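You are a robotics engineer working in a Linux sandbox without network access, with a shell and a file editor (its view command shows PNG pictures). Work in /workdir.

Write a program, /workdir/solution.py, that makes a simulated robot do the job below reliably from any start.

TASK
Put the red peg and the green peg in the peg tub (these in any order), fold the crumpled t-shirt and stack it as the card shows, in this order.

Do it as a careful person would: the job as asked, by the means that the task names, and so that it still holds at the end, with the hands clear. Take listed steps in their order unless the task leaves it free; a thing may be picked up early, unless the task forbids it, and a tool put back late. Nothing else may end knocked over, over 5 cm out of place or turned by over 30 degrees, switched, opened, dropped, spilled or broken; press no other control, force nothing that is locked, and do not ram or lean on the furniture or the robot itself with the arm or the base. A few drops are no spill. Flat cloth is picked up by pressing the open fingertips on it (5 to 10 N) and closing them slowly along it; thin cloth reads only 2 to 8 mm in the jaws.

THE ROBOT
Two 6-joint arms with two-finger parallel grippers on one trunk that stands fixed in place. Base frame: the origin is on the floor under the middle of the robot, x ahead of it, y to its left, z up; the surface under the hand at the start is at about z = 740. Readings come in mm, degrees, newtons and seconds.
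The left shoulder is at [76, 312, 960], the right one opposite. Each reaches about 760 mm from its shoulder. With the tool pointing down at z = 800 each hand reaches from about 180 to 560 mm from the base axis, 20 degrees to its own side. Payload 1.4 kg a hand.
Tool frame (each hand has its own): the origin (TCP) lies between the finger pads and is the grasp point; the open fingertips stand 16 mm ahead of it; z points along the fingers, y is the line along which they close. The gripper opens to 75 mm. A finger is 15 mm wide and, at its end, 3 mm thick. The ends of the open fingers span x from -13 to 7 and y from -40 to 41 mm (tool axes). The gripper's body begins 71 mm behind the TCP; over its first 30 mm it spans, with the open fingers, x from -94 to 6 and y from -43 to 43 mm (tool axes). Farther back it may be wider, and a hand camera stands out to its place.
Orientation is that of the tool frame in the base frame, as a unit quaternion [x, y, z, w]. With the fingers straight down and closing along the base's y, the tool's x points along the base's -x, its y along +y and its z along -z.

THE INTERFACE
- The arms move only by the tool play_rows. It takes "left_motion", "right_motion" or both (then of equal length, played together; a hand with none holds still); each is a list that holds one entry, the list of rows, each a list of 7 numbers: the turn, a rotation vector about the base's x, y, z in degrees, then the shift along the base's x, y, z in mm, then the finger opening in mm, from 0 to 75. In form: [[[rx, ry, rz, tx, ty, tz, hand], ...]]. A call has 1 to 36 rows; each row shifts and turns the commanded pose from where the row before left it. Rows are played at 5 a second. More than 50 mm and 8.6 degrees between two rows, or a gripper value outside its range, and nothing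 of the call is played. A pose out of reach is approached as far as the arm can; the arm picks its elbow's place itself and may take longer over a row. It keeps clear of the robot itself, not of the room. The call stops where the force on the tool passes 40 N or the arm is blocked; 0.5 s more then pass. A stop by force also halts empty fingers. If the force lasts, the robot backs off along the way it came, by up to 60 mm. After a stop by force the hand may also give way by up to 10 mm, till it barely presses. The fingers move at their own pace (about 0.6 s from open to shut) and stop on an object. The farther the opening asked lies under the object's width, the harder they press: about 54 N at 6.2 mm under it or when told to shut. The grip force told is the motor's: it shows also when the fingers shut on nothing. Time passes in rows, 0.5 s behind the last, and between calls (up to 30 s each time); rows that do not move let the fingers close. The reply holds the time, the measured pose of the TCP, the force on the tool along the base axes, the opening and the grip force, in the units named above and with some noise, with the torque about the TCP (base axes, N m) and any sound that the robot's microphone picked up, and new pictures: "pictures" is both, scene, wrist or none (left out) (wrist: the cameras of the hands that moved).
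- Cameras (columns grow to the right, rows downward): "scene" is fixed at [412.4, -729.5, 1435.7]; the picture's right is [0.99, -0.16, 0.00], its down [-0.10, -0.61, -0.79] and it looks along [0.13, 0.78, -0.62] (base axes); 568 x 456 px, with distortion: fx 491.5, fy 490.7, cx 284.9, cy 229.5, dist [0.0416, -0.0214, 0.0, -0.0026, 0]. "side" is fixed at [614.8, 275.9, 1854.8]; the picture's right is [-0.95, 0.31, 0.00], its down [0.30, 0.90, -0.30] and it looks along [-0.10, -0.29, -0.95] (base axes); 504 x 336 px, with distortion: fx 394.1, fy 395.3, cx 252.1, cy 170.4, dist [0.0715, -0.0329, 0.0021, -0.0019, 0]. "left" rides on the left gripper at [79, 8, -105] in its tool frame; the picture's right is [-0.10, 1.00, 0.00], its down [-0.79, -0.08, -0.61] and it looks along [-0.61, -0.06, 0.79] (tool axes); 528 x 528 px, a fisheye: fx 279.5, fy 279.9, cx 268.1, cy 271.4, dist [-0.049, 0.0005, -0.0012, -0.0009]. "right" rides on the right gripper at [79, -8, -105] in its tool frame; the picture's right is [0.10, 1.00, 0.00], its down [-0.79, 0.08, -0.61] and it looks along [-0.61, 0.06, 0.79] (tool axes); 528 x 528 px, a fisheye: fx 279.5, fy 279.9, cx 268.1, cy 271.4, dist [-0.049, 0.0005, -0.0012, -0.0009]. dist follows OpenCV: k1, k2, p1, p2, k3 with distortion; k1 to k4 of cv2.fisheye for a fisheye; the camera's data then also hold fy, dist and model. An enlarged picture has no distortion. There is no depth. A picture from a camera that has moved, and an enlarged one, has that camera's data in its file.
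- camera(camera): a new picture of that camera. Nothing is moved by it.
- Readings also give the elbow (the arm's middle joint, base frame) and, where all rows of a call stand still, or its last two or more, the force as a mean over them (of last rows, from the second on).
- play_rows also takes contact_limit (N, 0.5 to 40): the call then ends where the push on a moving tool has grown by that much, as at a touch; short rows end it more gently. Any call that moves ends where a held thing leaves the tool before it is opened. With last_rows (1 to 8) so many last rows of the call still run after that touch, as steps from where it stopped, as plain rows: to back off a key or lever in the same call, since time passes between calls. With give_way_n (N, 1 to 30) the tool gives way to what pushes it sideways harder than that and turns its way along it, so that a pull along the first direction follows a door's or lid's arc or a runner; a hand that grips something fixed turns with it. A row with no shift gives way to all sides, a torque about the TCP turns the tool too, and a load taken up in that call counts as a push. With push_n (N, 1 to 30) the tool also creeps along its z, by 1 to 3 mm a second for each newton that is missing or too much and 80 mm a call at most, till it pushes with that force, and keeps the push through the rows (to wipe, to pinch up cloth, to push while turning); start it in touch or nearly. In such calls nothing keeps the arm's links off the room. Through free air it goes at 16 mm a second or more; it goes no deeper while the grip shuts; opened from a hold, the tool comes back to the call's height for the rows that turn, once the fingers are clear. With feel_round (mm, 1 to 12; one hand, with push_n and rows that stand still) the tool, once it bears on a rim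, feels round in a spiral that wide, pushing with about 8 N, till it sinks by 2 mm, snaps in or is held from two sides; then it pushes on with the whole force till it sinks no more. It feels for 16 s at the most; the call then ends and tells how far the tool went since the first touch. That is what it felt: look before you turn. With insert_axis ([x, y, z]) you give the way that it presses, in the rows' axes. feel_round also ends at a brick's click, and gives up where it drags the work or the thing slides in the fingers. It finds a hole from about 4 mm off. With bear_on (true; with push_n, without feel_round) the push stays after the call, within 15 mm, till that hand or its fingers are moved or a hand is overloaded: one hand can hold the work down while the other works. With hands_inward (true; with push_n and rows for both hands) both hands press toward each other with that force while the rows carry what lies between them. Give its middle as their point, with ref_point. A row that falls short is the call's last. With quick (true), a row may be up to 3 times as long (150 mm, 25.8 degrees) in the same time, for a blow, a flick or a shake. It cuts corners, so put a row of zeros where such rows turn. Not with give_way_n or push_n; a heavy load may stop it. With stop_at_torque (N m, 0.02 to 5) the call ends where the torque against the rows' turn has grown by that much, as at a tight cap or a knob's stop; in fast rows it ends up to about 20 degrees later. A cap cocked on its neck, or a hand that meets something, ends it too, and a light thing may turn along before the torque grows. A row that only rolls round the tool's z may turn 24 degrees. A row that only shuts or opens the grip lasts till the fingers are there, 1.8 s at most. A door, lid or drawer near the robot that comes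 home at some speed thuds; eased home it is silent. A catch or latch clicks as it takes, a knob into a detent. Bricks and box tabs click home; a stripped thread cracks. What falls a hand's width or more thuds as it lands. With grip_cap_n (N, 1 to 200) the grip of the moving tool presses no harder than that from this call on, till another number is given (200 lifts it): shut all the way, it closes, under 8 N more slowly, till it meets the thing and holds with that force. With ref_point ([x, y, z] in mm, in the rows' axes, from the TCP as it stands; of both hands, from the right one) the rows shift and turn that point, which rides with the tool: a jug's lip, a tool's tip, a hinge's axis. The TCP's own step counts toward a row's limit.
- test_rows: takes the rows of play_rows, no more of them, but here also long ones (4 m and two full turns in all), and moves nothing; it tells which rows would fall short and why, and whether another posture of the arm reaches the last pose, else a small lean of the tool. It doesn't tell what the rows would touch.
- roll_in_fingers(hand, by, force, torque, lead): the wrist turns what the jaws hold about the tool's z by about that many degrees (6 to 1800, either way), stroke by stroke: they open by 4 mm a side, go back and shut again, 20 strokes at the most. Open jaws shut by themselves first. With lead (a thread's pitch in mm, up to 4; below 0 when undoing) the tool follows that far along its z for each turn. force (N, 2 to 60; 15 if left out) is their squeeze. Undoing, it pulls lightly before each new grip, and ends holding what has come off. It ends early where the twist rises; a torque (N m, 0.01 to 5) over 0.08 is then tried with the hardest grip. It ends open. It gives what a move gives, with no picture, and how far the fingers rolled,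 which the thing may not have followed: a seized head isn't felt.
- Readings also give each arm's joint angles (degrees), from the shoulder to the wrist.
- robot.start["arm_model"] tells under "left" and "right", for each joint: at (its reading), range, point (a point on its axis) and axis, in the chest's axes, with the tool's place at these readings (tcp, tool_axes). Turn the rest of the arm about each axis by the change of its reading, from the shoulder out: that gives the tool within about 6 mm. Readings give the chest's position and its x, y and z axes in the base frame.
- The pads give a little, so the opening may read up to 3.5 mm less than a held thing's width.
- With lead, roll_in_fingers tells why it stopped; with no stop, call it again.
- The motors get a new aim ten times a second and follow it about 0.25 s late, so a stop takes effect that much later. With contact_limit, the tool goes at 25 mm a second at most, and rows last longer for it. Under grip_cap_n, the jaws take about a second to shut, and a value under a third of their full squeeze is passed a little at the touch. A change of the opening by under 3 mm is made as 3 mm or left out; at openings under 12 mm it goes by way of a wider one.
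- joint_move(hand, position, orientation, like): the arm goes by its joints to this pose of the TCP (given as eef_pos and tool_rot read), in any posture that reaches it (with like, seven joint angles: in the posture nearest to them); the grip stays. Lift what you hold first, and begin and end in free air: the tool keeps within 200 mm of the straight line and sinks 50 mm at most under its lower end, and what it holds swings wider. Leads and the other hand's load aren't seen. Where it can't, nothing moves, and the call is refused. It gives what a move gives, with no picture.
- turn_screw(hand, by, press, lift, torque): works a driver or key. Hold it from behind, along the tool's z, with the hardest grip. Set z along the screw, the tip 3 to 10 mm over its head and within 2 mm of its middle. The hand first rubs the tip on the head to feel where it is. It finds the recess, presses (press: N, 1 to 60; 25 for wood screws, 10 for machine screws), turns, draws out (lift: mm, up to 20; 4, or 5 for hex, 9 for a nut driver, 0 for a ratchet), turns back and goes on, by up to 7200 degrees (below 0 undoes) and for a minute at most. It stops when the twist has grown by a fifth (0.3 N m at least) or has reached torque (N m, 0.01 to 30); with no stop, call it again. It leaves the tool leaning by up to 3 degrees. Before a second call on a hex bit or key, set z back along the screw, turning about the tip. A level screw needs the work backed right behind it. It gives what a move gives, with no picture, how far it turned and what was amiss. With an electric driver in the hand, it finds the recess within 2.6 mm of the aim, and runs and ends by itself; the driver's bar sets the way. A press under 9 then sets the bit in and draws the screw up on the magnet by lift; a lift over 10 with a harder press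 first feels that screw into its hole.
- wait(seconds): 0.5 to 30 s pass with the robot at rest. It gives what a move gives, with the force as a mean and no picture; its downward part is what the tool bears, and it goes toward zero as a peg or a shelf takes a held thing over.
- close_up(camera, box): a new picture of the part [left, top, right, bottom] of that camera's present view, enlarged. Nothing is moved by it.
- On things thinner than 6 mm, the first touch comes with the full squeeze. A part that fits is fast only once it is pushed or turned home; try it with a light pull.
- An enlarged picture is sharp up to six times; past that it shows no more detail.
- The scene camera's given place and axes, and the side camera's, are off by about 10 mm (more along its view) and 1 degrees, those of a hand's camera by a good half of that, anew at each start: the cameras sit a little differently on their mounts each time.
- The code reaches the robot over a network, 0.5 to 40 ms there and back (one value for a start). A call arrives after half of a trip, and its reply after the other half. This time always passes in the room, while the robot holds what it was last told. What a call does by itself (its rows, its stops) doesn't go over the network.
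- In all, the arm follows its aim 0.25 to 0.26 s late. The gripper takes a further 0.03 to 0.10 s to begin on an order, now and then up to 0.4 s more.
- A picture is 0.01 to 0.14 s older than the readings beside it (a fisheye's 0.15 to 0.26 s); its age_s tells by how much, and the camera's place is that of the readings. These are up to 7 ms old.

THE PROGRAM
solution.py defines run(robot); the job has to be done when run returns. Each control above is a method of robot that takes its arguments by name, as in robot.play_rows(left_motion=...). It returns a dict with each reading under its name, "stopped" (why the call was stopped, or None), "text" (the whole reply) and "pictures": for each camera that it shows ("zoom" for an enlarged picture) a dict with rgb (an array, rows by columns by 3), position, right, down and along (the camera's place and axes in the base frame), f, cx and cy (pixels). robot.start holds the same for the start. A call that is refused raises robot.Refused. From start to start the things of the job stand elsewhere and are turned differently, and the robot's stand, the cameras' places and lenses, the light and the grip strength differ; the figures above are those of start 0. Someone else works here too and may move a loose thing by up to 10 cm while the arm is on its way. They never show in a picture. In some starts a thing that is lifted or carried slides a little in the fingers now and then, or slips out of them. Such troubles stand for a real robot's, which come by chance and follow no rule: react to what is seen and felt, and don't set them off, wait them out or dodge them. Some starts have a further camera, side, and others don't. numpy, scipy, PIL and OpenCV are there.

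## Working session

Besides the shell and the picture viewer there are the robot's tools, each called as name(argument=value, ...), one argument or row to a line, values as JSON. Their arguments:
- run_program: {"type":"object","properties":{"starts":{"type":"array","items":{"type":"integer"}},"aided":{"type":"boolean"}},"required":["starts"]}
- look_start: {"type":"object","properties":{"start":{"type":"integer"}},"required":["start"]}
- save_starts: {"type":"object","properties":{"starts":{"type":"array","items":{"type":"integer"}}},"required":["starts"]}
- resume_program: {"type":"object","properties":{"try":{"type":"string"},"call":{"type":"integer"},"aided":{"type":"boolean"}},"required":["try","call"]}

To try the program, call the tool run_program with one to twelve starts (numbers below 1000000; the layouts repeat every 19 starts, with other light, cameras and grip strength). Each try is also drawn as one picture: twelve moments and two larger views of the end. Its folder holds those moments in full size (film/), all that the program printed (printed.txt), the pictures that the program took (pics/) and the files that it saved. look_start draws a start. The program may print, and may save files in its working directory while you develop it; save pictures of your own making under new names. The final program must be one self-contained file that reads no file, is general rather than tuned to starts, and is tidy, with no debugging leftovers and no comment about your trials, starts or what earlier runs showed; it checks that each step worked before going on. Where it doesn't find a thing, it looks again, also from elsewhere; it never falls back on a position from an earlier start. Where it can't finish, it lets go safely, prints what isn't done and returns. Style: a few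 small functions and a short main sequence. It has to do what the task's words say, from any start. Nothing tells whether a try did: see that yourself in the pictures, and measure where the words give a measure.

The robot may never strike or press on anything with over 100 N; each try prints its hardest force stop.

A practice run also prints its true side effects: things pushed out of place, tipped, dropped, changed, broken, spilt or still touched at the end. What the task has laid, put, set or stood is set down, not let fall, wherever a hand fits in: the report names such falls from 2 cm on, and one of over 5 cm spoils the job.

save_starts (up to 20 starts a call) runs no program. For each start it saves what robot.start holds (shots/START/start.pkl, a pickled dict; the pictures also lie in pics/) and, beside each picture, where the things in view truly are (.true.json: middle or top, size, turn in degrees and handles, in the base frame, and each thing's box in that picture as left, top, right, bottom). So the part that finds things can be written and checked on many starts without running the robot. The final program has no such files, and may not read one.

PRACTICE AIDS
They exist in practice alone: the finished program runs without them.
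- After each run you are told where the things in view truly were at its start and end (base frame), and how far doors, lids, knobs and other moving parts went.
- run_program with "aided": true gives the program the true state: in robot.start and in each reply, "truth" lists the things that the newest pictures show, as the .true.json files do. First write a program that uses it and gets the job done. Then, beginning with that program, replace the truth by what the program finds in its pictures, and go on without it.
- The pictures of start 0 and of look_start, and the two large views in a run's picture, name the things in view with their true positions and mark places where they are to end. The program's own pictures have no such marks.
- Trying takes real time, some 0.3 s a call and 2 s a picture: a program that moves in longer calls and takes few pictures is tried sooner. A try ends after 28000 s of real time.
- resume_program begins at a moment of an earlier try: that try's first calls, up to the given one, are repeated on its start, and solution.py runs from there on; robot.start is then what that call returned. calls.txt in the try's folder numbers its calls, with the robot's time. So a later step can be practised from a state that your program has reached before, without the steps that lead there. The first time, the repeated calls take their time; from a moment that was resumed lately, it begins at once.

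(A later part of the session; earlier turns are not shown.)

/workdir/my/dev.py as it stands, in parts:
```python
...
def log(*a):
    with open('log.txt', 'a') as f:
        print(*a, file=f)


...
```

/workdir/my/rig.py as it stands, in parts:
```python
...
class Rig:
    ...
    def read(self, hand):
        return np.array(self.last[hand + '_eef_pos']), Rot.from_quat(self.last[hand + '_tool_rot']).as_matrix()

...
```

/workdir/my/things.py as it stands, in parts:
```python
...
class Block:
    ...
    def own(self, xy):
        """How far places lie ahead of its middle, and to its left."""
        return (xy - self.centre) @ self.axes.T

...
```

```bash
cd /workdir && cat my/spread.py && cat my/score.py
```

```text
# ---------------------------------------------------------------- spreading the shirt

TWIST = {'left': (-50, 33), 'right': (-100, 100)}
SIDES = {'left': 1, 'right': -1}
TRAILS = {'left': ((-420, 540), (-690, 545), (-400, 275), (-115, 22)), 'right': ((-330, 540), (-100, 545), (-135, 460), (-380, 240), (-625, 22))}
HALF_WIDTH, SHOULDER = 92.0, 110.0
LEAST_AREA = 18000.0
PATIENCE = 900.0
LAY = ((597, 385), (592, 339), (509, 248), (399, 138), (262, 14))
TURN_IN = ((12, -4, 22), (45, -10, 36), (82, -14, 22), (100, -15, 4))


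def see_shirt(rig, blocks, height=3):
    view = rig.overview('right')
    snap(rig, None, view, blocks)  # dev
    return Shirt(view, blocks, height)


def moved(waypoint, x=0.0, y=0.0, z=0.0, grip=None):
    return np.r_[waypoint[:3] + (x, y, z), waypoint[3:6], waypoint[6] if grip is None else grip]


def grasp_pose(hand, edge, inward, bite, opening, blocks):
    """The waypoint from which the fingers gather a bite of cloth from its edge, or None if it is out of reach."""
    xy = edge + (bite - opening / 2) * inward
    turned = stance(hand, at(xy, -4), heading(inward) + 90, 0.4, blocks, leans=(0,))[1]
    return turned and pose(xy, 0, *turned, grip=opening)


def free_y(blocks, x):
    """How far to the left the table is free, up to an x."""
    return min(block.corners()[:, 1].min() for block in blocks if block.corners()[:, 0].min() < x)


def holds(rig, hand):
    return 0.7 < rig.width(hand) < 20


def pinch(rig, spots, press):
    """Presses the open fingertips on the cloth at these waypoints and closes them along it; an arm that reaches far is soft, and presses deeper."""
    log('pinch', spots)  # dev
    if rig.go({hand: [moved(spot, z=36), moved(spot, z=2)] for hand, spot in spots.items()}, [220, 60]):
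        depth = {hand: np.clip(press * (length(spot[:2] - BASE[hand][:2]) / 470) ** 2, 11, 22) for hand, spot in spots.items()}
        low = {hand: moved(spot, z=max(rig.tip(hand)[2] - spot[2], 0) - depth[hand]) for hand, spot in spots.items()}
        steps = ((2, None), (0.8, None), (-1.6, 0), (-0.4, 0), (0.8, 0))
        if not rig.go({hand: [moved(spot, z=by, grip=grip) for by, grip in steps] for hand, spot in low.items()}, [70, 6.5, 6.5, 6.5, 6.5]):
            rig.grip(spots, 0)


def take(rig, hands, spot_for, hover=130):
    """Pinches the cloth with each hand, biting and pressing deeper where one came up empty; spot_for gives the waypoints."""
    if not rig.dash({hand: moved(spot_for(hand, 0), z=hover) for hand in hands}):
        return False
    empty = hands
    for deeper in (0, 12, 24):
        spots = {hand: spot_for(hand, deeper) for hand in empty}
        if any(spot is None for spot in spots.values()):
            break
        if deeper:
            rig.let_go(empty, 40, rise=36)
        pinch(rig, spots, 11 + deeper / 2)
        if not (empty := [hand for hand in hands if not holds(rig, hand)]):
            return True
    rig.let_go(hands, 40, rise=hover - 20)
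    return False


def take_edges(rig, edges, blocks, bite, opening):
    """Pinches the cloth at edges (a place on the outline and the way into the cloth), if the hands get there."""
    def spot_for(hand, deeper):
        return grasp_pose(hand, *edges[hand], bite + deeper, min(OPEN, opening + deeper), blocks)

    spots = {hand: spot_for(hand, 0) for hand in edges}
    return (all(spot is not None for spot in spots.values()) and rig.can({hand: [moved(spot, z=130), moved(spot, z=2)] for hand, spot in spots.items()})
            and take(rig, edges, spot_for))


def carry(rig, steps, gap, left_y, speed=220):
    """Takes both hands, abreast and a gap apart, through steps (x, height); the tools turn with the line between them."""
    turned = wrap(90 - heading(rig.aim['left'] - rig.aim['right']))
    places = {hand: [((x, y), height) for x, height in steps] for hand, y in zip(BASE, (left_y, left_y - gap))}
    return rig.go({hand: [pose(xy, height, bearing(hand, xy) + np.clip(rig.aim[hand][3] + turned - bearing(hand, xy), *TWIST[hand])) for xy, height in places[hand]]
                   for hand in BASE}, speed)


def stretch(rig, height, left_y):
    """Lifts the shirt by both hands to a height and draws them apart till it is taut; gives the gap between them, or None."""
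    gap = length(rig.aim['left'][:2] - rig.aim['right'][:2]) - 20
    rig.go({hand: moved(rig.aim[hand], z=70) for hand in BASE})
    while carry(rig, [(420, height)], gap, left_y):
        lag = gap - (rig.tip('left') - rig.tip('right'))[1]
        log('stretch', round(gap), round(lag), np.round(rig.last['left_force']), np.round(rig.last['right_force']))  # dev
        if lag > 9 or gap > 480:
            return gap - 2.5 * max(lag - 6, 0)
        gap += 25


def spread_out(rig, ends, blocks):
    """Hangs the shirt from two places and lays it down toward the robot; tells whether the hands got hold of it."""
    if not take_edges(rig, ends, blocks, 36, 46):
        return False
    gap = stretch(rig, 440, -160)
    laid = gap and carry(rig, ((595, 440), (570, 360), (410, 180), (258, 20)), gap, -160)
    rig.let_go(BASE, 44, None if laid else 60)
    return True


def string_out(rig, shirt, tips, side, blocks):
    """Hangs the shirt from the first of the tips in reach and trails it over the table, so that this tip ends up at one side and the corner farthest from it at the other; tells whether the hand got hold of it."""
    if not any(take_edges(rig, {'right': shirt.edge(tip)}, blocks, 42, 60) for tip in tips[:4]):
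        return False
    path = [pose((340, y), height, bearing('right', (340, y))) for y, height in TRAILS[side]]
    laid = rig.go({'right': [moved(rig.aim['right'], z=140), *path]})
    rig.let_go(['right'], 50, None if laid else 60)
    return True


def turn_over(rig, shirt, flat, hem, blocks):
    """Hangs the shirt from a hem corner and the shoulder of the same side, so that this side falls in, and lays it down the other way up; tells whether the hands got hold of it."""
    shoulder = flat.place((SHOULDER, shirt.sides(flat, [SHOULDER], 0)[0, 1]))
    if not take_edges(rig, {'left': hem, 'right': (shoulder, -flat.axes[1])}, blocks, 26, 36):
        return False
    left_y = min(-110, free_y(blocks, 480) - 60)
    gap = stretch(rig, 400, left_y)
    log('turn', hem, shoulder, gap and round(gap))  # dev
    laid = gap and carry(rig, LAY, gap - 12, left_y, 200) and rig.go({'left': [moved(rig.aim['left'], *step) for step in TURN_IN]}, 140)
    rig.let_go(BASE, 32, None if laid else 60)
    return True


def ready_to_fold(shirt, flat):
    """Whether the shirt lies smooth and face down, with its near shoulder turned in at the right place."""
    near, far = shirt.sides(flat, range(300, 400, 20))[:, 0], shirt.sides(flat, range(30, 220, 30))[:, 1]
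    log('near', shirt.sides(flat, range(20, 420, 40)).T.astype(int).tolist(), shirt.sides(flat, range(-90, 150, 20), 0).T.astype(int).tolist())  # dev
    return not shirt.shows_print and np.all(abs(near + HALF_WIDTH + 1) < 23) and np.all(abs(far - 160) < 16)


def next_hold(shirt, shape, flat, trailing, count):
    """The tips to string the shirt out by, the best first, and the side to take that tip to; the aim is a hem corner at the left and the opposite sleeve at the right."""
    tips = shirt.tips(way(90 * SIDES[trailing] if trailing else -50 - 7 * (count % 3)))
    if shape in ('yokeless', 'flat' if shirt.shows_print else 'mirrored'):
        return [shirt.hem_corner(flat, 1 if shirt.shows_print else -1), *tips], 'left'
    if not trailing and shirt.area < 60000:
        return shirt.tips(way(-90)), 'left'
    return tips, 'right'


def lay_face_down(rig, blocks):
    """Spreads the shirt by its ends till it lies face down with its near side in; gives it and where it lies, or None if it isn't to be had."""
    trailing, count = None, 0
    while rig.last['time_s'] < PATIENCE and (shirt := see_shirt(rig, blocks)).area > LEAST_AREA:
        shape, misfit, flat = shirt.recognise()
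        if shape == 'flat' and misfit < 0.033 and ready_to_fold(shirt, flat):
            return shirt, flat
        ends = {hand: shirt.edge(shirt.tips(way(90 * side))[0]) for hand, side in SIDES.items()}
        tips, side = next_hold(shirt, shape, flat, trailing, count := count + 1)
        if (turn_over(rig, shirt, flat, ends['left'], blocks) if shape == 'diagonal' else
                trailing and length(ends['left'][0] - ends['right'][0]) > 420 and spread_out(rig, ends, blocks)):
            trailing = None
        elif string_out(rig, shirt, tips, side, blocks):
            trailing = other(side)
        else:
            return None
"""score.py RUN starts: final truth in the frame of the pile's top shirt"""
import sys,glob,ast,numpy as np,cv2
for s in sys.argv[2].split(','):
    L=[l for l in open(f'/workdir/runs/{sys.argv[1]}_start{s}/log.txt') if l.startswith('[{')]
    if not L: continue
    a,b=L[-1].split('}] [{'); t=ast.literal_eval(a+'}]')[0]; p=max(ast.literal_eval('[{'+b),key=lambda q:q['centre'][2])
    f=np.radians(p['yaw']+90); A=np.array([[np.cos(f),np.sin(f)],[-np.sin(f),np.cos(f)]]); own=lambda q:((np.array(q)[...,:2]-p['centre'][:2])@A.T).round().astype(int)
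    c=own(t['corners']); print(s,'corners',c.tolist(),'dev',(c-np.sign(c)*(114.5,94.5)).round().astype(int).tolist(),'neck',own(t['neck']),t['neck'][2],'top',t['top_z'],'open',t['lies_open'],'own',own(t['own_corners']).tolist())
```

```bash
cd /workdir && for s in 2 11 17 3 7 6; do echo "=== $s"; grep -E "^(fit|turn|near|straight|half|packet|held|far|fetch|string|diag|hold|lay|## [0-9]+ (look|other|strip))" runs/052_start$s/log.txt | cut -c1-150 | head -70; done | cut -c1-130 | head -330
```

```text
=== 2
## 1 look t=86.2 open 0.19 top 821.0 [[378, -209, 741], [358, -96, 742], [352, -100, 742], [452, -206, 741], [487, -141, 745]]
fit None None 0.115 False 29696.0
## 2 look t=106.6 open 0.33 top 789.0 [[255, -190, 776], [277, -260, 742], [285, -454, 741], [342, -341, 781], [301, -391, 760]]
fit None None 0.115 True 48464.0
## 3 look t=127.5 open 0.42 top 790.0 [[225, -170, 742], [341, -404, 741], [333, -645, 743], [339, -182, 755], [388, -402, 757]]
fit None None 0.115 True 61024.0
## 4 look t=150.9 open 0.68 top 764.0 [[255, -146, 743], [383, -364, 741], [249, -655, 749], [532, -266, 746], [454, -514, 742]]
fit diagonal [ 292.5 -383.7  -37.1] 0.034 True 100432.0
turn (array([ 240., -150.]), array([ 0.6, -0.8])) [ 513.  -412.6] 356
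## 5 look t=177.8 open 0.66 top 772.0 [[374, -133, 746], [511, -127, 748], [545, -461, 748], [389, -411, 746], [289, -473, 742]]
fit flat [ 337.  -304.1 -100.4] 0.045 False 99552.0
## 6 look t=198.8 open 0.43 top 791.0 [[298, -231, 790], [446, -311, 742], [335, -636, 751], [353, -178, 748], [247, -413, 742]]
fit None None 0.115 False 62720.0
## 7 look t=220.8 open 0.7 top 773.0 [[521, -243, 755], [522, -562, 742], [232, -642, 749], [269, -169, 744], [317, -409, 746]]
fit yokeless [ 317.7 -401.   179. ] 0.020 False 104920.0
## 8 look t=241.5 open 0.34 top 791.0 [[317, -93, 742], [350, -292, 741], [278, -551, 741], [280, -367, 741], [334, -438, 741]]
fit None None 0.115 False 49776.0
## 9 look t=268.4 open 0.63 top 769.0 [[248, -155, 742], [423, -378, 764], [221, -651, 741], [515, -279, 742], [434, -525, 742]]
fit diagonal [ 277.7 -401.6  -36.3] 0.048 False 92848.0
turn (array([ 258., -150.]), array([ 0.3, -1. ])) [ 500.8 -428.9] 399
## 10 look t=291.5 open 0.67 top 770.0 [[350, -128, 747], [480, -128, 748], [566, -461, 747], [372, -422, 751], [321, -523, 742]]
fit flat [ 322.5 -333.2  -93.2] 0.027 False 100176.0
near [[-41, -47, -56, -58, -62, -64, -64, -63, -65, -69], [158, 159, 159, 161, 161, 166, 220, 252, 248, 186]] [[0, 379, 46, 1, 3, 
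## 11 look t=315.1 open 0.38 top 781.0 [[250, -258, 742], [276, -302, 742], [323, -642, 754], [377, -197, 741], [425, -438, 742]]
fit None None 0.115 False 54500.0
## 12 look t=337.7 open 0.69 top 764.0 [[547, -240, 748], [543, -538, 744], [269, -639, 752], [264, -158, 744], [346, -398, 746]]
fit yokeless [ 327.6 -396.1  182. ] 0.024 False 103228.0
## 13 look t=358.4 open 0.37 top 784.0 [[332, -100, 744], [332, -326, 741], [208, -547, 752], [279, -380, 741], [389, -512, 744]]
fit None None 0.115 False 52980.0
## 14 look t=388.9 open 0.61 top 774.0 [[251, -144, 749], [436, -351, 756], [236, -632, 763], [521, -296, 751], [418, -531, 742]]
fit diagonal [ 272.  -391.9  -44.2] 0.050 False 90536.0
turn (array([ 246., -144.]), array([ 0.5, -0.8])) [ 490.8 -451.2] 392
## 15 look t=412.1 open 0.47 top 776.0 [[369, -117, 754], [246, -347, 775], [545, -448, 753], [375, -404, 752], [317, -511, 742]]
fit None None 0.115 False 69576.0
## 16 look t=433.1 open 0.43 top 775.0 [[397, -132, 744], [394, -331, 742], [340, -642, 748], [372, -254, 752], [229, -429, 742]]
fit None None 0.115 False 62076.0
## 17 look t=452.0 open 0.63 top 763.0 [[255, -148, 744], [449, -369, 750], [248, -664, 762], [531, -291, 741], [437, -529, 742]]
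fit diagonal [ 286.3 -397.3  -40.3] 0.042 False 91572.0
turn (array([ 262., -146.]), array([ 0.2, -1. ])) [ 508.5 -441.4] 392
## 18 look t=474.7 open 0.67 top 772.0 [[349, -119, 753], [492, -123, 742], [560, -465, 745], [370, -413, 747], [311, -514, 742]]
fit flat [ 333.5 -327.4  -92.4] 0.029 False 100712.0
near [[-51, -54, -58, -64, -68, -71, -75, -80, -82, -84], [156, 158, 160, 161, 163, 162, 200, 230, 239, 173]] [[385, 152, 7, 4, 3,
far {'left': np.float64(-71.48489347128465), 'right': np.float64(98.0)} 243
## 19 strip t=487.6 open 0.49 top 773.0 [[359, -129, 751], [481, -164, 759], [297, -469, 765], [373, -412, 745], [322, -516, 742]]
## 20 strip t=503.7 open 0.47 top 776.0 [[346, -115, 753], [370, -125, 771], [299, -455, 764], [373, -410, 745], [324, -514, 742]]
straight 20.0 36.0
## 21 look t=505.6 open 0.47 top 776.0 [[346, -115, 753], [370, -125, 771], [299, -455, 764], [373, -410, 745], [324, -514, 742]]
fit None None 0.115 False 69560.0
## 22 look t=526.4 open 0.47 top 779.0 [[312, -201, 746], [421, -281, 750], [293, -521, 760], [238, -324, 748], [258, -581, 745]]
fit None None 0.115 False 69856.0
## 23 look t=548.0 open 0.5 top 772.0 [[256, -155, 750], [490, -280, 748], [223, -492, 755], [446, -408, 742], [275, -590, 742]]
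fit None None 0.115 False 73232.0
## 24 look t=568.7 open 0.35 top 785.0 [[313, -179, 744], [410, -297, 756], [301, -520, 757], [294, -307, 759], [344, -563, 766]]
fit None None 0.115 False 49180.0
## 25 look t=590.8 open 0.5 top 772.0 [[243, -150, 742], [480, -293, 746], [215, -506, 759], [428, -410, 742], [228, -581, 742]]
fit None None 0.115 False 74844.0
## 26 look t=611.8 open 0.48 top 779.0 [[314, -183, 742], [434, -274, 751], [293, -536, 754], [243, -307, 748], [260, -570, 743]]
fit None None 0.115 False 70472.0
## 27 look t=633.3 open 0.52 top 770.0 [[237, -161, 746], [483, -306, 747], [210, -529, 747], [428, -396, 743], [276, -599, 742]]
fit None None 0.115 False 75836.0
## 28 look t=654.3 open 0.43 top 776.0 [[253, -182, 742], [386, -290, 744], [454, -526, 742], [300, -366, 741], [302, -582, 742]]
fit None None 0.115 False 62608.0
## 29 look t=676.9 open 0.57 top 769.0 [[246, -141, 758], [448, -276, 748], [414, -596, 747], [430, -390, 741], [280, -589, 742]]
fit flat [ 252.1 -427.2 -106.5] 0.102 False 83936.0
## 30 look t=700.7 open 0.31 top 794.0 [[282, -255, 742], [299, -304, 763], [325, -636, 758], [317, -200, 746], [396, -416, 742]]
fit None None 0.115 False 43892.0
## 31 look t=723.3 open 0.69 top 766.0 [[538, -252, 748], [532, -533, 750], [259, -644, 764], [265, -166, 747], [336, -412, 746]]
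fit yokeless [ 329.6 -399.6  181.8] 0.029 False 103548.0
## 32 look t=743.5 open 0.43 top 781.0 [[324, -100, 742], [318, -290, 741], [352, -586, 751], [317, -335, 741], [248, -522, 747]]
fit None None 0.115 False 63340.0
=== 11
## 1 look t=78.6 open 0.19 top 821.0 [[454, -253, 741], [389, -158, 742], [385, -165, 742], [521, -220, 741], [525, -147, 745]]
fit None None 0.115 False 31832.0
## 2 look t=99.2 open 0.31 top 797.0 [[274, -196, 769], [273, -336, 742], [326, -495, 741], [342, -344, 768], [278, -403, 742]]
fit None None 0.115 False 46684.0
## 3 look t=121.0 open 0.47 top 773.0 [[229, -205, 742], [313, -371, 741], [330, -641, 748], [412, -187, 745], [316, -402, 763]]
fit None None 0.115 False 69696.0
## 4 look t=141.9 open 0.76 top 776.0 [[532, -232, 742], [534, -520, 742], [249, -640, 756], [255, -155, 759], [246, -404, 743]]
fit yokeless [ 342.  -391.5  181.5] 0.040 False 116696.0
## 5 look t=164.6 open 0.47 top 784.0 [[335, -108, 742], [373, -273, 742], [414, -586, 746], [303, -327, 742], [305, -523, 771]]
fit None None 0.115 False 71420.0
## 6 look t=184.6 open 0.63 top 765.0 [[267, -149, 745], [451, -355, 756], [258, -653, 750], [538, -279, 745], [442, -522, 742]]
fit diagonal [ 292.8 -387.5  -38.7] 0.045 False 95488.0
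turn (array([ 262., -136.]), array([ 0.2, -1. ])) [ 514.1 -423.9] 368
## 7 look t=211.4 open 0.63 top 779.0 [[345, -131, 760], [478, -106, 753], [563, -454, 746], [362, -399, 745], [309, -472, 743]]
fit flat [ 338.  -318.   -89.3] 0.071 False 98224.0
## 8 look t=235.1 open 0.37 top 786.0 [[345, -306, 741], [242, -300, 745], [343, -638, 756], [373, -209, 741], [335, -403, 742]]
fit None None 0.115 True 54716.0
## 9 look t=256.1 open 0.68 top 770.0 [[497, -205, 742], [536, -508, 743], [267, -645, 750], [260, -174, 741], [356, -409, 746]]
fit yokeless [ 318.  -380.4  185.9] 0.022 False 103240.0
## 10 look t=276.6 open 0.42 top 786.0 [[332, -116, 742], [369, -303, 742], [290, -598, 760], [245, -416, 741], [359, -441, 742]]
fit None None 0.115 False 62744.0
## 11 look t=296.1 open 0.63 top 770.0 [[260, -156, 754], [445, -364, 752], [250, -650, 763], [535, -285, 746], [438, -526, 742]]
fit diagonal [ 288.2 -392.2  -39.4] 0.051 False 95840.0
turn (array([ 260., -142.]), array([ 0.1, -1. ])) [ 508.8 -431. ] 383
## 12 look t=318.6 open 0.69 top 771.0 [[330, -109, 758], [494, -119, 745], [570, -459, 744], [368, -405, 748], [322, -510, 744]]
fit flat [ 340.1 -327.9  -91.1] 0.038 False 106124.0
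## 13 look t=340.3 open 0.41 top 774.0 [[230, -168, 744], [456, -331, 742], [327, -639, 746], [404, -214, 745], [313, -404, 742]]
fit None None 0.115 False 61836.0
## 14 look t=362.0 open 0.6 top 772.0 [[266, -151, 756], [453, -364, 757], [249, -640, 748], [528, -264, 744], [437, -505, 742]]
fit diagonal [ 286.9 -370.8  -38.5] 0.042 False 91252.0
turn (array([ 246., -146.]), array([ 0.6, -0.8])) [ 512.  -409.5] 361
## 15 look t=385.0 open 0.59 top 780.0 [[381, -152, 758], [419, -240, 742], [570, -432, 747], [371, -386, 750], [318, -485, 743]]
fit None None 0.115 False 90668.0
## 16 look t=407.8 open 0.4 top 779.0 [[341, -173, 753], [257, -337, 742], [336, -636, 749], [323, -173, 749], [404, -410, 747]]
fit None None 0.115 False 57624.0
## 17 look t=429.7 open 0.65 top 771.0 [[526, -218, 742], [502, -498, 741], [258, -640, 758], [269, -171, 744], [345, -410, 746]]
fit yokeless [ 321.2 -391.4  182.6] 0.052 False 100112.0
## 18 look t=450.3 open 0.39 top 807.0 [[321, -107, 742], [320, -288, 742], [390, -598, 750], [265, -445, 754], [335, -416, 747]]
fit None None 0.115 False 58960.0
## 19 look t=470.6 open 0.61 top 769.0 [[263, -147, 742], [436, -349, 749], [255, -655, 749], [532, -286, 741], [428, -522, 742]]
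fit diagonal [ 284.6 -384.1  -40.3] 0.057 False 93128.0
turn (array([ 258., -144.]), array([ 0.4, -0.9])) [ 505.9 -427.7] 378
## 20 look t=493.0 open 0.64 top 783.0 [[366, -150, 758], [467, -116, 748], [556, -460, 747], [373, -409, 753], [323, -507, 742]]
fit flat [ 330.7 -328.5  -89.3] 0.058 False 98920.0
## 21 look t=517.0 open 0.37 top 800.0 [[290, -293, 742], [292, -289, 761], [326, -635, 756], [415, -259, 741], [358, -445, 742]]
fit None None 0.115 True 54564.0
## 22 look t=537.6 open 0.68 top 780.0 [[473, -151, 742], [533, -440, 742], [248, -611, 758], [271, -134, 747], [339, -378, 746]]
fit yokeless [ 308.3 -339.1  190.5] 0.034 False 103388.0
## 23 look t=558.1 open 0.41 top 789.0 [[326, -103, 742], [347, -336, 741], [307, -607, 751], [250, -423, 741], [337, -507, 758]]
fit None None 0.115 False 62160.0
## 24 look t=578.5 open 0.58 top 770.0 [[249, -154, 756], [438, -356, 759], [260, -659, 749], [510, -296, 743], [404, -529, 742]]
fit diagonal [ 265.7 -383.9  -42.4] 0.055 False 88896.0
turn (array([ 248., -150.]), array([ 0.4, -0.9])) [ 485.  -434.9] 376
## 25 look t=601.5 open 0.68 top 773.0 [[370, -126, 758], [470, -98, 751], [580, -429, 742], [372, -404, 751], [342, -502, 742]]
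fit flat [ 339.6 -311.8  -87.1] 0.031 False 104712.0
near [[-41, -49, -62, -72, -76, -78, -82, -88, -96, -100], [156, 158, 160, 162, 162, 164, 204, 234, 246, 182]] [[292, 119, 38, 1, 
far {'left': np.float64(-78.12341684902121), 'right': np.float64(98.0)} 247
## 26 strip t=614.4 open 0.49 top 774.0 [[379, -139, 759], [484, -150, 750], [307, -458, 764], [379, -403, 750], [353, -502, 742]]
## 27 strip t=626.5 open 0.45 top 771.0 [[368, -127, 745], [341, -106, 764], [306, -451, 765], [380, -403, 747], [353, -502, 742]]
straight 23.0 42.0
## 28 look t=628.5 open 0.45 top 771.0 [[368, -127, 745], [341, -106, 764], [306, -451, 765], [380, -403, 747], [353, -502, 742]]
fit None None 0.115 False 69400.0
## 29 look t=648.3 open 0.33 top 791.0 [[367, -175, 742], [358, -224, 763], [321, -470, 746], [286, -350, 750], [303, -591, 744]]
fit None None 0.115 False 47996.0
## 30 look t=674.4 open 0.48 top 775.0 [[245, -153, 744], [498, -302, 745], [265, -480, 741], [387, -409, 742], [227, -582, 746]]
fit None None 0.115 False 72440.0
## 31 look t=699.1 open 0.36 top 795.0 [[325, -188, 742], [251, -246, 748], [266, -469, 741], [366, -324, 754], [356, -584, 742]]
fit None None 0.115 False 52260.0
## 32 look t=723.6 open 0.49 top 778.0 [[277, -148, 756], [451, -300, 742], [348, -626, 747], [295, -312, 756], [298, -571, 748]]
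fit None None 0.115 False 74288.0
=== 17
## 1 look t=80.6 open 0.19 top 821.0 [[438, -247, 741], [386, -144, 742], [382, -150, 742], [508, -224, 741], [523, -152, 745]]
fit None None 0.115 False 30456.0
## 2 look t=100.9 open 0.28 top 797.0 [[246, -153, 749], [313, -305, 741], [297, -419, 741], [335, -339, 769], [307, -400, 755]]
fit None None 0.115 False 41920.0
## 3 look t=122.1 open 0.42 top 782.0 [[462, -186, 743], [330, -318, 742], [275, -547, 746], [295, -308, 752], [304, -559, 767]]
fit None None 0.115 False 64088.0
## 4 look t=141.7 open 0.42 top 777.0 [[265, -155, 747], [446, -321, 742], [304, -617, 741], [421, -364, 741], [286, -582, 742]]
fit None None 0.115 False 62344.0
## 5 look t=162.1 open 0.43 top 784.0 [[445, -156, 751], [370, -335, 742], [250, -573, 754], [273, -301, 759], [329, -538, 771]]
fit None None 0.115 False 63548.0
## 6 look t=181.6 open 0.45 top 779.0 [[264, -161, 752], [430, -326, 742], [329, -643, 747], [412, -368, 741], [288, -587, 742]]
fit None None 0.115 False 67672.0
## 7 look t=205.9 open 0.39 top 794.0 [[318, -207, 754], [293, -289, 762], [341, -631, 758], [329, -181, 743], [416, -400, 742]]
fit None None 0.115 False 58144.0
## 8 look t=227.8 open 0.66 top 769.0 [[521, -236, 743], [528, -503, 743], [269, -630, 766], [273, -159, 742], [364, -400, 746]]
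fit yokeless [ 316.7 -385.5  180.9] 0.033 False 101964.0
## 9 look t=248.8 open 0.44 top 789.0 [[339, -100, 743], [393, -326, 742], [250, -591, 744], [292, -389, 741], [330, -472, 742]]
fit None None 0.115 False 65008.0
## 10 look t=269.3 open 0.62 top 763.0 [[248, -146, 750], [437, -352, 746], [254, -649, 752], [519, -272, 744], [455, -518, 742]]
fit diagonal [ 277.8 -394.9  -34.9] 0.032 False 93692.0
turn (array([ 240., -140.]), array([ 0.3, -1. ])) [ 499.6 -415.7] 386
## 11 look t=293.2 open 0.69 top 770.0 [[364, -126, 761], [491, -109, 742], [582, -442, 743], [384, -406, 752], [342, -509, 743]]
fit flat [ 337.7 -320.9  -89.9] 0.025 False 105800.0
near [[-53, -59, -67, -73, -77, -81, -83, -83, -89, -93], [156, 158, 160, 162, 164, 164, 208, 238, 246, 184]] [[318, 100, 2, -1, 0
far {'left': np.float64(-81.66763664561606), 'right': np.float64(98.0)} 248
## 12 strip t=306.0 open 0.48 top 775.0 [[369, -133, 762], [497, -162, 742], [302, -450, 769], [389, -404, 750], [349, -508, 742]]
## 13 strip t=317.8 open 0.45 top 770.0 [[347, -117, 765], [368, -118, 761], [300, -448, 768], [389, -403, 749], [349, -508, 742]]
straight 20.0 34.0
## 14 look t=319.7 open 0.45 top 770.0 [[347, -117, 765], [368, -118, 761], [300, -448, 768], [389, -403, 749], [349, -508, 742]]
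fit None None 0.115 False 67964.0
## 15 look t=341.0 open 0.35 top 791.0 [[296, -205, 742], [373, -254, 755], [302, -510, 766], [325, -356, 748], [314, -592, 742]]
fit None None 0.115 False 52144.0
## 16 look t=362.6 open 0.52 top 781.0 [[282, -170, 742], [480, -300, 745], [258, -494, 741], [468, -405, 741], [280, -582, 742]]
fit None None 0.115 False 77744.0
## 17 look t=383.5 open 0.42 top 785.0 [[340, -196, 747], [391, -261, 770], [301, -512, 752], [280, -332, 750], [296, -589, 742]]
fit None None 0.115 False 63492.0
## 18 look t=403.9 open 0.43 top 783.0 [[252, -173, 743], [376, -283, 752], [287, -545, 744], [429, -395, 741], [271, -594, 741]]
fit None None 0.115 False 64316.0
## 19 look t=424.4 open 0.38 top 780.0 [[308, -196, 743], [351, -246, 758], [284, -531, 756], [343, -371, 752], [309, -585, 742]]
fit None None 0.115 False 57292.0
## 20 look t=446.6 open 0.44 top 775.0 [[263, -166, 758], [304, -248, 753], [292, -540, 746], [437, -396, 741], [275, -589, 742]]
fit None None 0.115 False 65116.0
## 21 look t=467.1 open 0.41 top 784.0 [[310, -183, 742], [352, -255, 757], [275, -534, 756], [316, -342, 741], [295, -583, 742]]
fit None None 0.115 False 61604.0
## 22 look t=488.4 open 0.42 top 778.0 [[251, -150, 748], [301, -224, 755], [285, -524, 747], [443, -379, 741], [272, -572, 741]]
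fit None None 0.115 False 64144.0
## 23 look t=509.3 open 0.42 top 786.0 [[335, -181, 744], [355, -250, 755], [278, -547, 751], [316, -333, 742], [306, -584, 742]]
fit None None 0.115 False 64160.0
## 24 look t=529.4 open 0.44 top 777.0 [[268, -158, 749], [272, -242, 761], [311, -559, 745], [447, -375, 741], [292, -585, 744]]
fit None None 0.115 False 66464.0
## 25 look t=549.8 open 0.45 top 780.0 [[346, -197, 743], [342, -242, 759], [250, -545, 743], [287, -340, 743], [315, -574, 741]]
fit None None 0.115 False 67060.0
## 26 look t=570.1 open 0.46 top 775.0 [[269, -177, 742], [300, -260, 741], [273, -586, 741], [467, -391, 741], [329, -608, 743]]
fit None None 0.115 True 67324.0
## 27 look t=591.2 open 0.35 top 786.0 [[336, -224, 742], [364, -289, 741], [312, -498, 768], [339, -378, 741], [327, -586, 742]]
fit None None 0.115 True 52760.0
## 28 look t=611.2 open 0.5 top 782.0 [[276, -178, 742], [362, -254, 742], [318, -513, 741], [491, -396, 749], [322, -590, 742]]
fit None None 0.115 True 74752.0
## 29 look t=632.4 open 0.41 top 785.0 [[380, -236, 747], [436, -248, 742], [301, -427, 741], [360, -482, 741], [312, -612, 742]]
fit None None 0.115 False 61052.0
## 30 look t=652.9 open 0.61 top 774.0 [[307, -167, 742], [467, -236, 742], [456, -520, 745], [425, -475, 768], [246, -575, 741]]
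fit None None 0.115 True 91512.0
## 31 look t=674.9 open 0.49 top 782.0 [[356, -185, 742], [429, -270, 751], [402, -595, 741], [277, -267, 741], [248, -518, 742]]
fit None None 0.115 False 73948.0
## 32 look t=695.0 open 0.51 top 778.0 [[246, -151, 742], [350, -323, 742], [312, -607, 749], [494, -333, 741], [365, -563, 742]]
fit None None 0.115 True 76792.0
## 33 look t=715.8 open 0.49 top 787.0 [[407, -160, 742], [273, -308, 754], [407, -635, 741], [262, -257, 744], [262, -497, 742]]
fit None None 0.115 False 73416.0
## 34 look t=735.2 open 0.49 top 779.0 [[241, -150, 749], [353, -345, 742], [317, -616, 743], [473, -314, 741], [371, -556, 743]]
fit None None 0.115 True 72520.0
=== 3
## 1 look t=98.1 open 0.19 top 821.0 [[395, -268, 741], [365, -157, 742], [359, -162, 742], [469, -259, 741], [497, -191, 745]]
fit None None 0.115 False 30956.0
## 2 look t=118.9 open 0.31 top 795.0 [[267, -172, 767], [320, -285, 742], [287, -464, 743], [312, -345, 776], [325, -402, 776]]
fit None None 0.115 True 46252.0
## 3 look t=141.2 open 0.45 top 788.0 [[251, -199, 752], [329, -378, 742], [341, -635, 748], [375, -193, 753], [439, -401, 742]]
fit None None 0.115 False 67448.0
## 4 look t=162.5 open 0.36 top 792.0 [[319, -598, 766], [249, -388, 742], [395, -294, 741], [413, -391, 776], [391, -301, 751]]
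fit None None 0.115 False 55016.0
## 5 look t=188.6 open 0.55 top 768.0 [[279, -655, 742], [481, -460, 742], [359, -146, 750], [469, -463, 755], [354, -231, 749]]
fit flat [ 260.3 -388.4  -76.7] 0.064 False 83816.0
## 6 look t=210.9 open 0.43 top 775.0 [[337, -633, 742], [438, -382, 742], [306, -130, 744], [364, -286, 761], [322, -200, 749]]
fit None None 0.115 False 64604.0
## 7 look t=230.9 open 0.67 top 768.0 [[254, -644, 752], [459, -427, 753], [253, -147, 747], [559, -519, 745], [474, -269, 742]]
fit mirrored [ 307.2 -408.2   36.4] 0.041 False 102124.0
## 8 look t=251.7 open 0.32 top 791.0 [[339, -105, 758], [327, -363, 787], [411, -484, 742], [333, -414, 756], [360, -548, 774]]
fit None None 0.115 False 48580.0
## 9 look t=271.8 open 0.65 top 767.0 [[274, -156, 749], [517, -274, 742], [471, -587, 744], [389, -424, 741], [263, -613, 742]]
fit None None 0.115 False 100292.0
## 10 look t=296.3 open 0.38 top 787.0 [[285, -180, 742], [329, -283, 769], [337, -627, 749], [431, -188, 748], [312, -407, 765]]
fit None None 0.115 False 56892.0
## 11 look t=318.7 open 0.62 top 771.0 [[261, -136, 750], [424, -342, 763], [240, -626, 751], [519, -293, 744], [439, -519, 742]]
fit diagonal [ 267.9 -383.7  -40. ] 0.059 False 95364.0
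turn (array([ 246., -134.]), array([ 0.1, -1. ])) [ 476.5 -415. ] 384
## 12 look t=346.9 open 0.67 top 781.0 [[363, -131, 752], [500, -142, 742], [554, -468, 744], [355, -397, 747], [353, -502, 750]]
fit flat [ 327.6 -322.8 -100.3] 0.030 False 104648.0
near [[-75, -82, -82, -80, -79, -76, -73, -69, -60, -55], [157, 157, 161, 164, 164, 164, 220, 252, 246, 170]] [[0, -1, 0, 0, 0, 0,
## 13 look t=368.3 open 0.35 top 795.0 [[374, -260, 755], [390, -345, 755], [346, -635, 747], [372, -285, 743], [290, -411, 764]]
fit None None 0.115 False 53112.0
## 14 look t=388.8 open 0.59 top 775.0 [[248, -166, 748], [421, -312, 764], [247, -614, 760], [528, -268, 741], [438, -509, 742]]
fit diagonal [ 281.9 -382.7  -40. ] 0.052 False 91948.0
turn (array([ 250., -158.]), array([ 0.2, -1. ])) [ 506.3 -427.3] 399
## 15 look t=417.2 open 0.54 top 777.0 [[336, -120, 742], [440, -141, 748], [550, -415, 747], [381, -416, 751], [312, -482, 742]]
fit None None 0.115 False 84044.0
## 16 look t=437.9 open 0.42 top 779.0 [[316, -127, 752], [418, -304, 758], [354, -636, 748], [360, -185, 741], [245, -412, 744]]
fit None None 0.115 False 63824.0
## 17 look t=457.5 open 0.65 top 772.0 [[265, -144, 753], [462, -370, 757], [259, -662, 763], [565, -307, 742], [461, -541, 742]]
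fit diagonal [ 307.5 -405.3  -41.1] 0.042 False 98160.0
turn (array([ 262., -148.]), array([ 0.3, -0.9])) [ 528.  -451.7] 404
## 18 look t=480.1 open 0.75 top 766.0 [[362, -124, 756], [526, -131, 742], [585, -475, 747], [368, -421, 745], [337, -525, 742]]
fit flat [ 350.7 -331.6  -94.7] 0.012 False 115200.0
near [[-82, -87, -92, -93, -95, -96, -95, -96, -96, -97], [160, 159, 160, 159, 161, 162, 203, 235, 248, 193]] [[47, -3, 0, 0, 0, -
far {'left': np.float64(-95.89083446321591), 'right': np.float64(86.10916553678409)} 245
## 19 strip t=493.3 open 0.53 top 771.0 [[363, -127, 757], [517, -183, 742], [288, -460, 768], [372, -418, 745], [346, -524, 742]]
## 20 strip t=510.6 open 0.5 top 768.0 [[350, -119, 759], [375, -121, 758], [289, -458, 767], [372, -416, 745], [347, -522, 742]]
straight 14.0 13.0
half {'left': array([-80.2,   9.4]), 'right': array([61.4, -2.1])} [ 56.3 170.3] [ 350.7 -331.6  -94.7] [376.  -99.4 -92.4] 0.094 
packet [375.2 -88. ] [ 371.6 -194.   -91.4] 0.117 187 [[-94, -97, -96, -96, -91, -88, -83, -47], [89, 96, 91, 92, 92, 91, 92, 82]]
held [  0.1 121.1] -1 101 317.0763726891776
fetch False [258.7 123.3 790.  -85.4  -0.   -0.   50. ]
## 37 look t=601.1 open 0.28 top 816.0 [[397, 159, 788], [401, 107, 789], [387, 182, 793], [343, 93, 803], [444, 112, 783]]
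fetch False [258.7 123.3 790.  -85.4  -0.   -0.   50. ]
## 40 look t=620.9 open 0.28 top 823.0 [[392, 158, 788], [394, 107, 789], [382, 181, 793], [334, 94, 804], [435, 111, 783]]
fetch False [258.7 123.3 790.  -85.4  -0.   -0.   50. ]
## 43 look t=641.0 open 0.26 top 829.0 [[389, 156, 788], [389, 107, 790], [377, 177, 795], [326, 93, 802], [427, 109, 792]]
fetch False [258.7 123.3 790.  -85.4  -0.   -0.   50. ]
## 46 look t=660.9 open 0.25 top 831.0 [[389, 156, 788], [388, 106, 790], [377, 177, 795], [325, 93, 801], [425, 110, 794]]
fetch False [258.7 123.3 790.  -85.4  -0.   -0.   50. ]
## 49 look t=680.6 open 0.25 top 836.0 [[388, 155, 788], [384, 105, 791], [374, 174, 795], [318, 92, 800], [419, 106, 798]]
fetch False [258.7 123.3 790.  -85.4  -0.   -0.   50. ]
## 52 look t=700.5 open 0.26 top 828.0 [[383, 154, 788], [377, 104, 790], [369, 174, 795], [309, 93, 801], [411, 106, 800]]
fetch False [258.7 123.3 790.  -85.4  -0.   -0.   50. ]
## 55 look t=720.4 open 0.24 top 832.0 [[382, 153, 788], [374, 103, 791], [365, 171, 795], [305, 93, 799], [402, 108, 811]]
fetch False [258.7 123.3 790.  -85.4  -0.   -0.   50. ]
## 58 look t=740.4 open 0.24 top 838.0 [[382, 153, 788], [373, 103, 790], [365, 171, 794], [304, 94, 799], [401, 106, 810]]
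fetch False [258.7 123.3 790.  -85.4  -0.   -0.   50. ]
## 61 look t=760.4 open 0.23 top 841.0 [[377, 151, 789], [367, 102, 791], [361, 170, 794], [297, 96, 799], [394, 106, 811]]
fetch False [258.7 123.3 790.  -85.4  -0.   -0.   50. ]
## 64 look t=781.5 open 0.23 top 840.0 [[375, 151, 789], [365, 102, 791], [359, 170, 794], [295, 97, 799], [391, 106, 812]]
fetch False [258.7 123.3 790.  -85.4  -0.   -0.   50. ]
## 67 look t=801.2 open 0.23 top 841.0 [[375, 151, 789], [365, 102, 791], [359, 170, 794], [291, 96, 798], [387, 107, 816]]
=== 7
## 1 look t=98.0 open 0.19 top 821.0 [[471, -308, 741], [395, -222, 742], [392, -229, 742], [533, -267, 741], [528, -193, 745]]
fit None None 0.115 False 31656.0
## 2 look t=117.8 open 0.3 top 792.0 [[333, -180, 742], [281, -309, 742], [345, -484, 741], [342, -379, 776], [324, -437, 750]]
fit None None 0.115 False 47072.0
## 3 look t=138.8 open 0.36 top 788.0 [[312, -199, 745], [340, -357, 742], [346, -617, 750], [252, -328, 771], [336, -568, 765]]
fit None None 0.115 False 56340.0
## 4 look t=161.3 open 0.62 top 775.0 [[254, -151, 768], [428, -323, 761], [298, -603, 744], [549, -288, 742], [433, -523, 742]]
fit diagonal [ 286.2 -377.4  -44.3] 0.045 False 96072.0
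turn (array([ 244., -132.]), array([ 0.4, -0.9])) [ 504.8 -437.2] 399
## 5 look t=188.0 open 0.64 top 781.0 [[363, -119, 754], [471, -108, 742], [584, -428, 745], [389, -423, 764], [338, -490, 743]]
fit flat [ 333.6 -323.9  -87.5] 0.050 False 100928.0
## 6 look t=210.5 open 0.39 top 795.0 [[370, -162, 742], [389, -375, 741], [361, -622, 769], [364, -244, 742], [360, -392, 767]]
fit None None 0.115 False 59228.0
## 7 look t=232.1 open 0.56 top 774.0 [[269, -156, 745], [451, -358, 754], [262, -619, 757], [518, -286, 741], [440, -523, 742]]
fit diagonal [ 279.  -386.7  -41.4] 0.051 False 87280.0
turn (array([ 260., -144.]), array([ 0.4, -0.9])) [ 502.6 -437.1] 399
## 8 look t=255.0 open 0.63 top 774.0 [[360, -131, 745], [447, -121, 742], [573, -435, 752], [391, -410, 755], [336, -507, 742]]
fit flat [ 334.8 -330.   -87.8] 0.072 False 98848.0
## 9 look t=278.9 open 0.43 top 776.0 [[292, -145, 744], [359, -280, 768], [330, -623, 746], [371, -172, 752], [296, -408, 756]]
fit None None 0.115 False 65276.0
## 10 look t=298.6 open 0.59 top 781.0 [[264, -142, 746], [378, -317, 756], [251, -644, 748], [566, -316, 745], [393, -489, 764]]
fit None None 0.115 True 91408.0
## 11 look t=320.7 open 0.35 top 779.0 [[328, -182, 742], [350, -346, 742], [345, -625, 746], [315, -166, 768], [282, -414, 742]]
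fit None None 0.115 False 53848.0
## 12 look t=342.8 open 0.71 top 775.0 [[545, -275, 744], [570, -539, 743], [257, -644, 746], [252, -187, 741], [308, -433, 744]]
fit yokeless [ 348.1 -414.   181.7] 0.047 False 111464.0
## 13 look t=363.6 open 0.43 top 776.0 [[323, -127, 742], [408, -319, 745], [454, -501, 744], [359, -366, 741], [270, -515, 742]]
fit None None 0.115 False 68044.0
## 14 look t=385.5 open 0.61 top 770.0 [[266, -136, 742], [480, -264, 749], [448, -577, 751], [431, -402, 742], [252, -574, 742]]
fit None None 0.115 False 95872.0
## 15 look t=405.9 open 0.5 top 776.0 [[371, -104, 749], [371, -342, 742], [371, -623, 747], [350, -197, 745], [232, -419, 742]]
fit None None 0.115 False 77140.0
## 16 look t=424.7 open 0.59 top 766.0 [[269, -146, 751], [473, -362, 757], [280, -646, 759], [536, -295, 741], [443, -540, 742]]
fit diagonal [ 285.  -396.7  -41.3] 0.050 False 91844.0
turn (array([ 252., -142.]), array([ 0.4, -0.9])) [ 503.6 -442.2] 386
## 17 look t=451.3 open 0.7 top 782.0 [[373, -145, 765], [439, -177, 755], [598, -442, 749], [395, -409, 751], [360, -512, 743]]
fit flat [ 363.5 -327.2  -92.4] 0.070 False 108696.0
## 18 look t=475.0 open 0.36 top 791.0 [[315, -312, 742], [318, -340, 742], [330, -627, 750], [357, -201, 756], [400, -420, 753]]
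fit None None 0.115 False 56528.0
## 19 look t=496.1 open 0.73 top 769.0 [[571, -246, 742], [563, -532, 742], [283, -629, 755], [256, -158, 757], [329, -391, 746]]
fit yokeless [ 346.6 -400.2  179. ] 0.050 False 114416.0
## 20 look t=517.5 open 0.38 top 786.0 [[339, -104, 743], [362, -331, 742], [291, -581, 744], [303, -417, 741], [409, -502, 752]]
fit None None 0.115 False 57712.0
## 21 look t=537.7 open 0.61 top 768.0 [[266, -149, 760], [453, -351, 755], [281, -648, 754], [541, -293, 746], [437, -530, 742]]
fit diagonal [ 282.7 -391.7  -42.7] 0.045 False 95652.0
```

```bash
cd /workdir && cat > my/score2.py <<'E'
"""score2.py RUN starts: truth after each smoothing, in the frame of the pile's top shirt"""
import sys,glob,ast,numpy as np,cv2
for s in sys.argv[2].split(','):
    A_=open(f'/workdir/runs/{sys.argv[1]}_start{s}/log.txt').read().split('\n')
    for i,l in enumerate(A_):
        if not l.startswith('[{'): continue
        a,b=l.split('}] [{'); t=ast.literal_eval(a+'}]')[0]; p=max(ast.literal_eval('[{'+b),key=lambda q:q['centre'][2])
        f=np.radians(p['yaw']+90); A=np.array([[np.cos(f),np.sin(f)],[-np.sin(f),np.cos(f)]]); own=lambda q:((np.array(q)[...,:2]-p['centre'][:2])@A.T).round().astype(int)
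        c=own(t['corners']); print(s,'dev',(c-np.sign(c)*(114.5,94.5)).round().astype(int).tolist(),'neck',own(t['neck']),t['neck'][2],'top',t['top_z'],'own',own(t['own_corners']).tolist(),'|',A_[i-2],A_[i-1])
E
python3 my/score2.py 052 0,3,4,6,7,8,12,15; grep -m1 "^\[{" runs/052_start4/log.txt
```

```text
0 dev [[-18, -12], [8, -10], [6, -14], [18, 8]] neck [119 -21] 776.0 top 817.0 own [[36, 8], [41, -59], [20, 46], [37, -45]] | over [[9.0, 9.0], [9.0, 2.0]] sun [  9.8 -19.1] skew 3 smooth False 1.13
0 dev [[-22, -10], [4, -6], [2, -12], [26, 26]] neck [117 -18] 779.0 top 816.0 own [[32, 10], [37, -57], [17, 49], [33, -42]] | over [[13.0, 7.0], [10.0, 5.0]] sun [  4.8 -15.9] skew 3 smooth False 1.11
3 dev [[18, -2], [8, 8], [0, -4], [-2, -24]] neck [111 -24] 783.0 top 812.0 own [[64, 26], [65, -26], [56, 49], [7, -37]] | over [[6.0, 15.0], [3.0, 6.0]] sun [  8.6 -21.5] skew -4 smooth False 1.21
4 dev [[-10, -14], [8, -4], [20, -10], [-4, 10]] neck [99 -6] 783.0 top 816.0 own [[62, 33], [73, -40], [25, 58], [16, -49]] | over [[5.0, 6.0], [4.0, -0.0]] sun [ 9.3 -7.8] skew 1 smooth True 1.18
6 dev [[-42, 2], [20, 6], [26, 24], [-30, 32]] neck [ 30 -22] 783.0 top 821.0 own [[60, 63], [63, -17], [52, 49], [39, -22]] | over [[-4.0, -7.0], [-18.0, 16.0]] sun [27.1 -1.8] skew 0 smooth False 1.15
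7 dev [[-30, -12], [2, -6], [14, 2], [-8, 22]] neck [92 -5] 783.0 top 813.0 own [[52, 23], [65, -28], [12, 54], [-10, -36]] | over [[12.0, -0.0], [-6.0, 4.0]] sun [-6.1 -7.9] skew 3 smooth True 1.16
8 dev [[-30, -18], [-10, -14], [2, 4], [12, 32]] neck [107 -13] 783.0 top 813.0 own [[43, 108], [50, -30], [14, 22], [-10, -46]] | over [[15.0, 1.0], [-4.0, 11.0]] sun [-11.3 -16.7] skew 3 smooth False 0.99
8 dev [[-90, 22], [-18, -12], [4, -4], [8, 34]] neck [ 98 -11] 783.0 top 813.0 own [[23, 107], [44, -31], [6, 25], [-16, -48]] | over [[15.0, 1.0], [-6.0, 10.0]] sun [-18.  -18.1] skew 3 smooth False 1.00
12 dev [[-18, -12], [4, -8], [14, -4], [-6, 2]] neck [100  -8] 783.0 top 811.0 own [[61, 31], [73, -41], [42, 61], [-3, -42]] | over [[9.0, 3.0], [-3.0, 2.0]] sun [-3.7 -7.6] skew 1 smooth True 1.14
15 dev [[28, 10], [10, 4], [-12, -8], [4, -48]] neck [106 -39] 783.0 top 813.0 own [[79, 53], [76, -56], [39, 60], [-12, -56]] | over [[2.0, 13.0], [5.0, 10.0]] sun [  7.6 -19.8] skew -5 smooth False 1.12
15 dev [[20, 6], [4, 0], [-14, -8], [-2, -48]] neck [102 -40] 783.0 top 812.0 own [[74, 51], [71, -60], [32, 57], [-17, -62]] | over [[5.0, 15.0], [4.0, 7.0]] sun [  1.  -23.2] skew -4 smooth False 1.11
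[{'name': 'yellow t-shirt', 'centre': [320.0, 104.0, 794.0], 'corners': [[435.0, 185.0, 788.0], [226.0, 198.0, 798.0], [233.0, 3.0, 794.0], [438.0, 19.0, 801.0]], 'top_z': 816.0, 'own_corners': [[393.0, 138.0, 788.0], [402.0, 65.0, 789.0], [356.0, 164.0, 796.0], [345.0, 57.0, 795.0]], 'lies_open': 0.28, 'neck': [429.0, 98.0, 783.0]}] [{'name': 'folded yellow t-shirt', 'centre': [330.0, 106.0, 771.0], 'size': [189.0, 229.0, 21.0], 'yaw': -91.0, 'tilt': 0, 'foot_top_z': [761.0, 782.0]}, {'name': 'folded yellow t-shirt', 'centre': [340.0, 96.0, 750.0], 'size': [189.0, 229.0, 21.0], 'yaw': -94.0, 'tilt': 0, 'foot_top_z': [738.0, 762.0]}]
```

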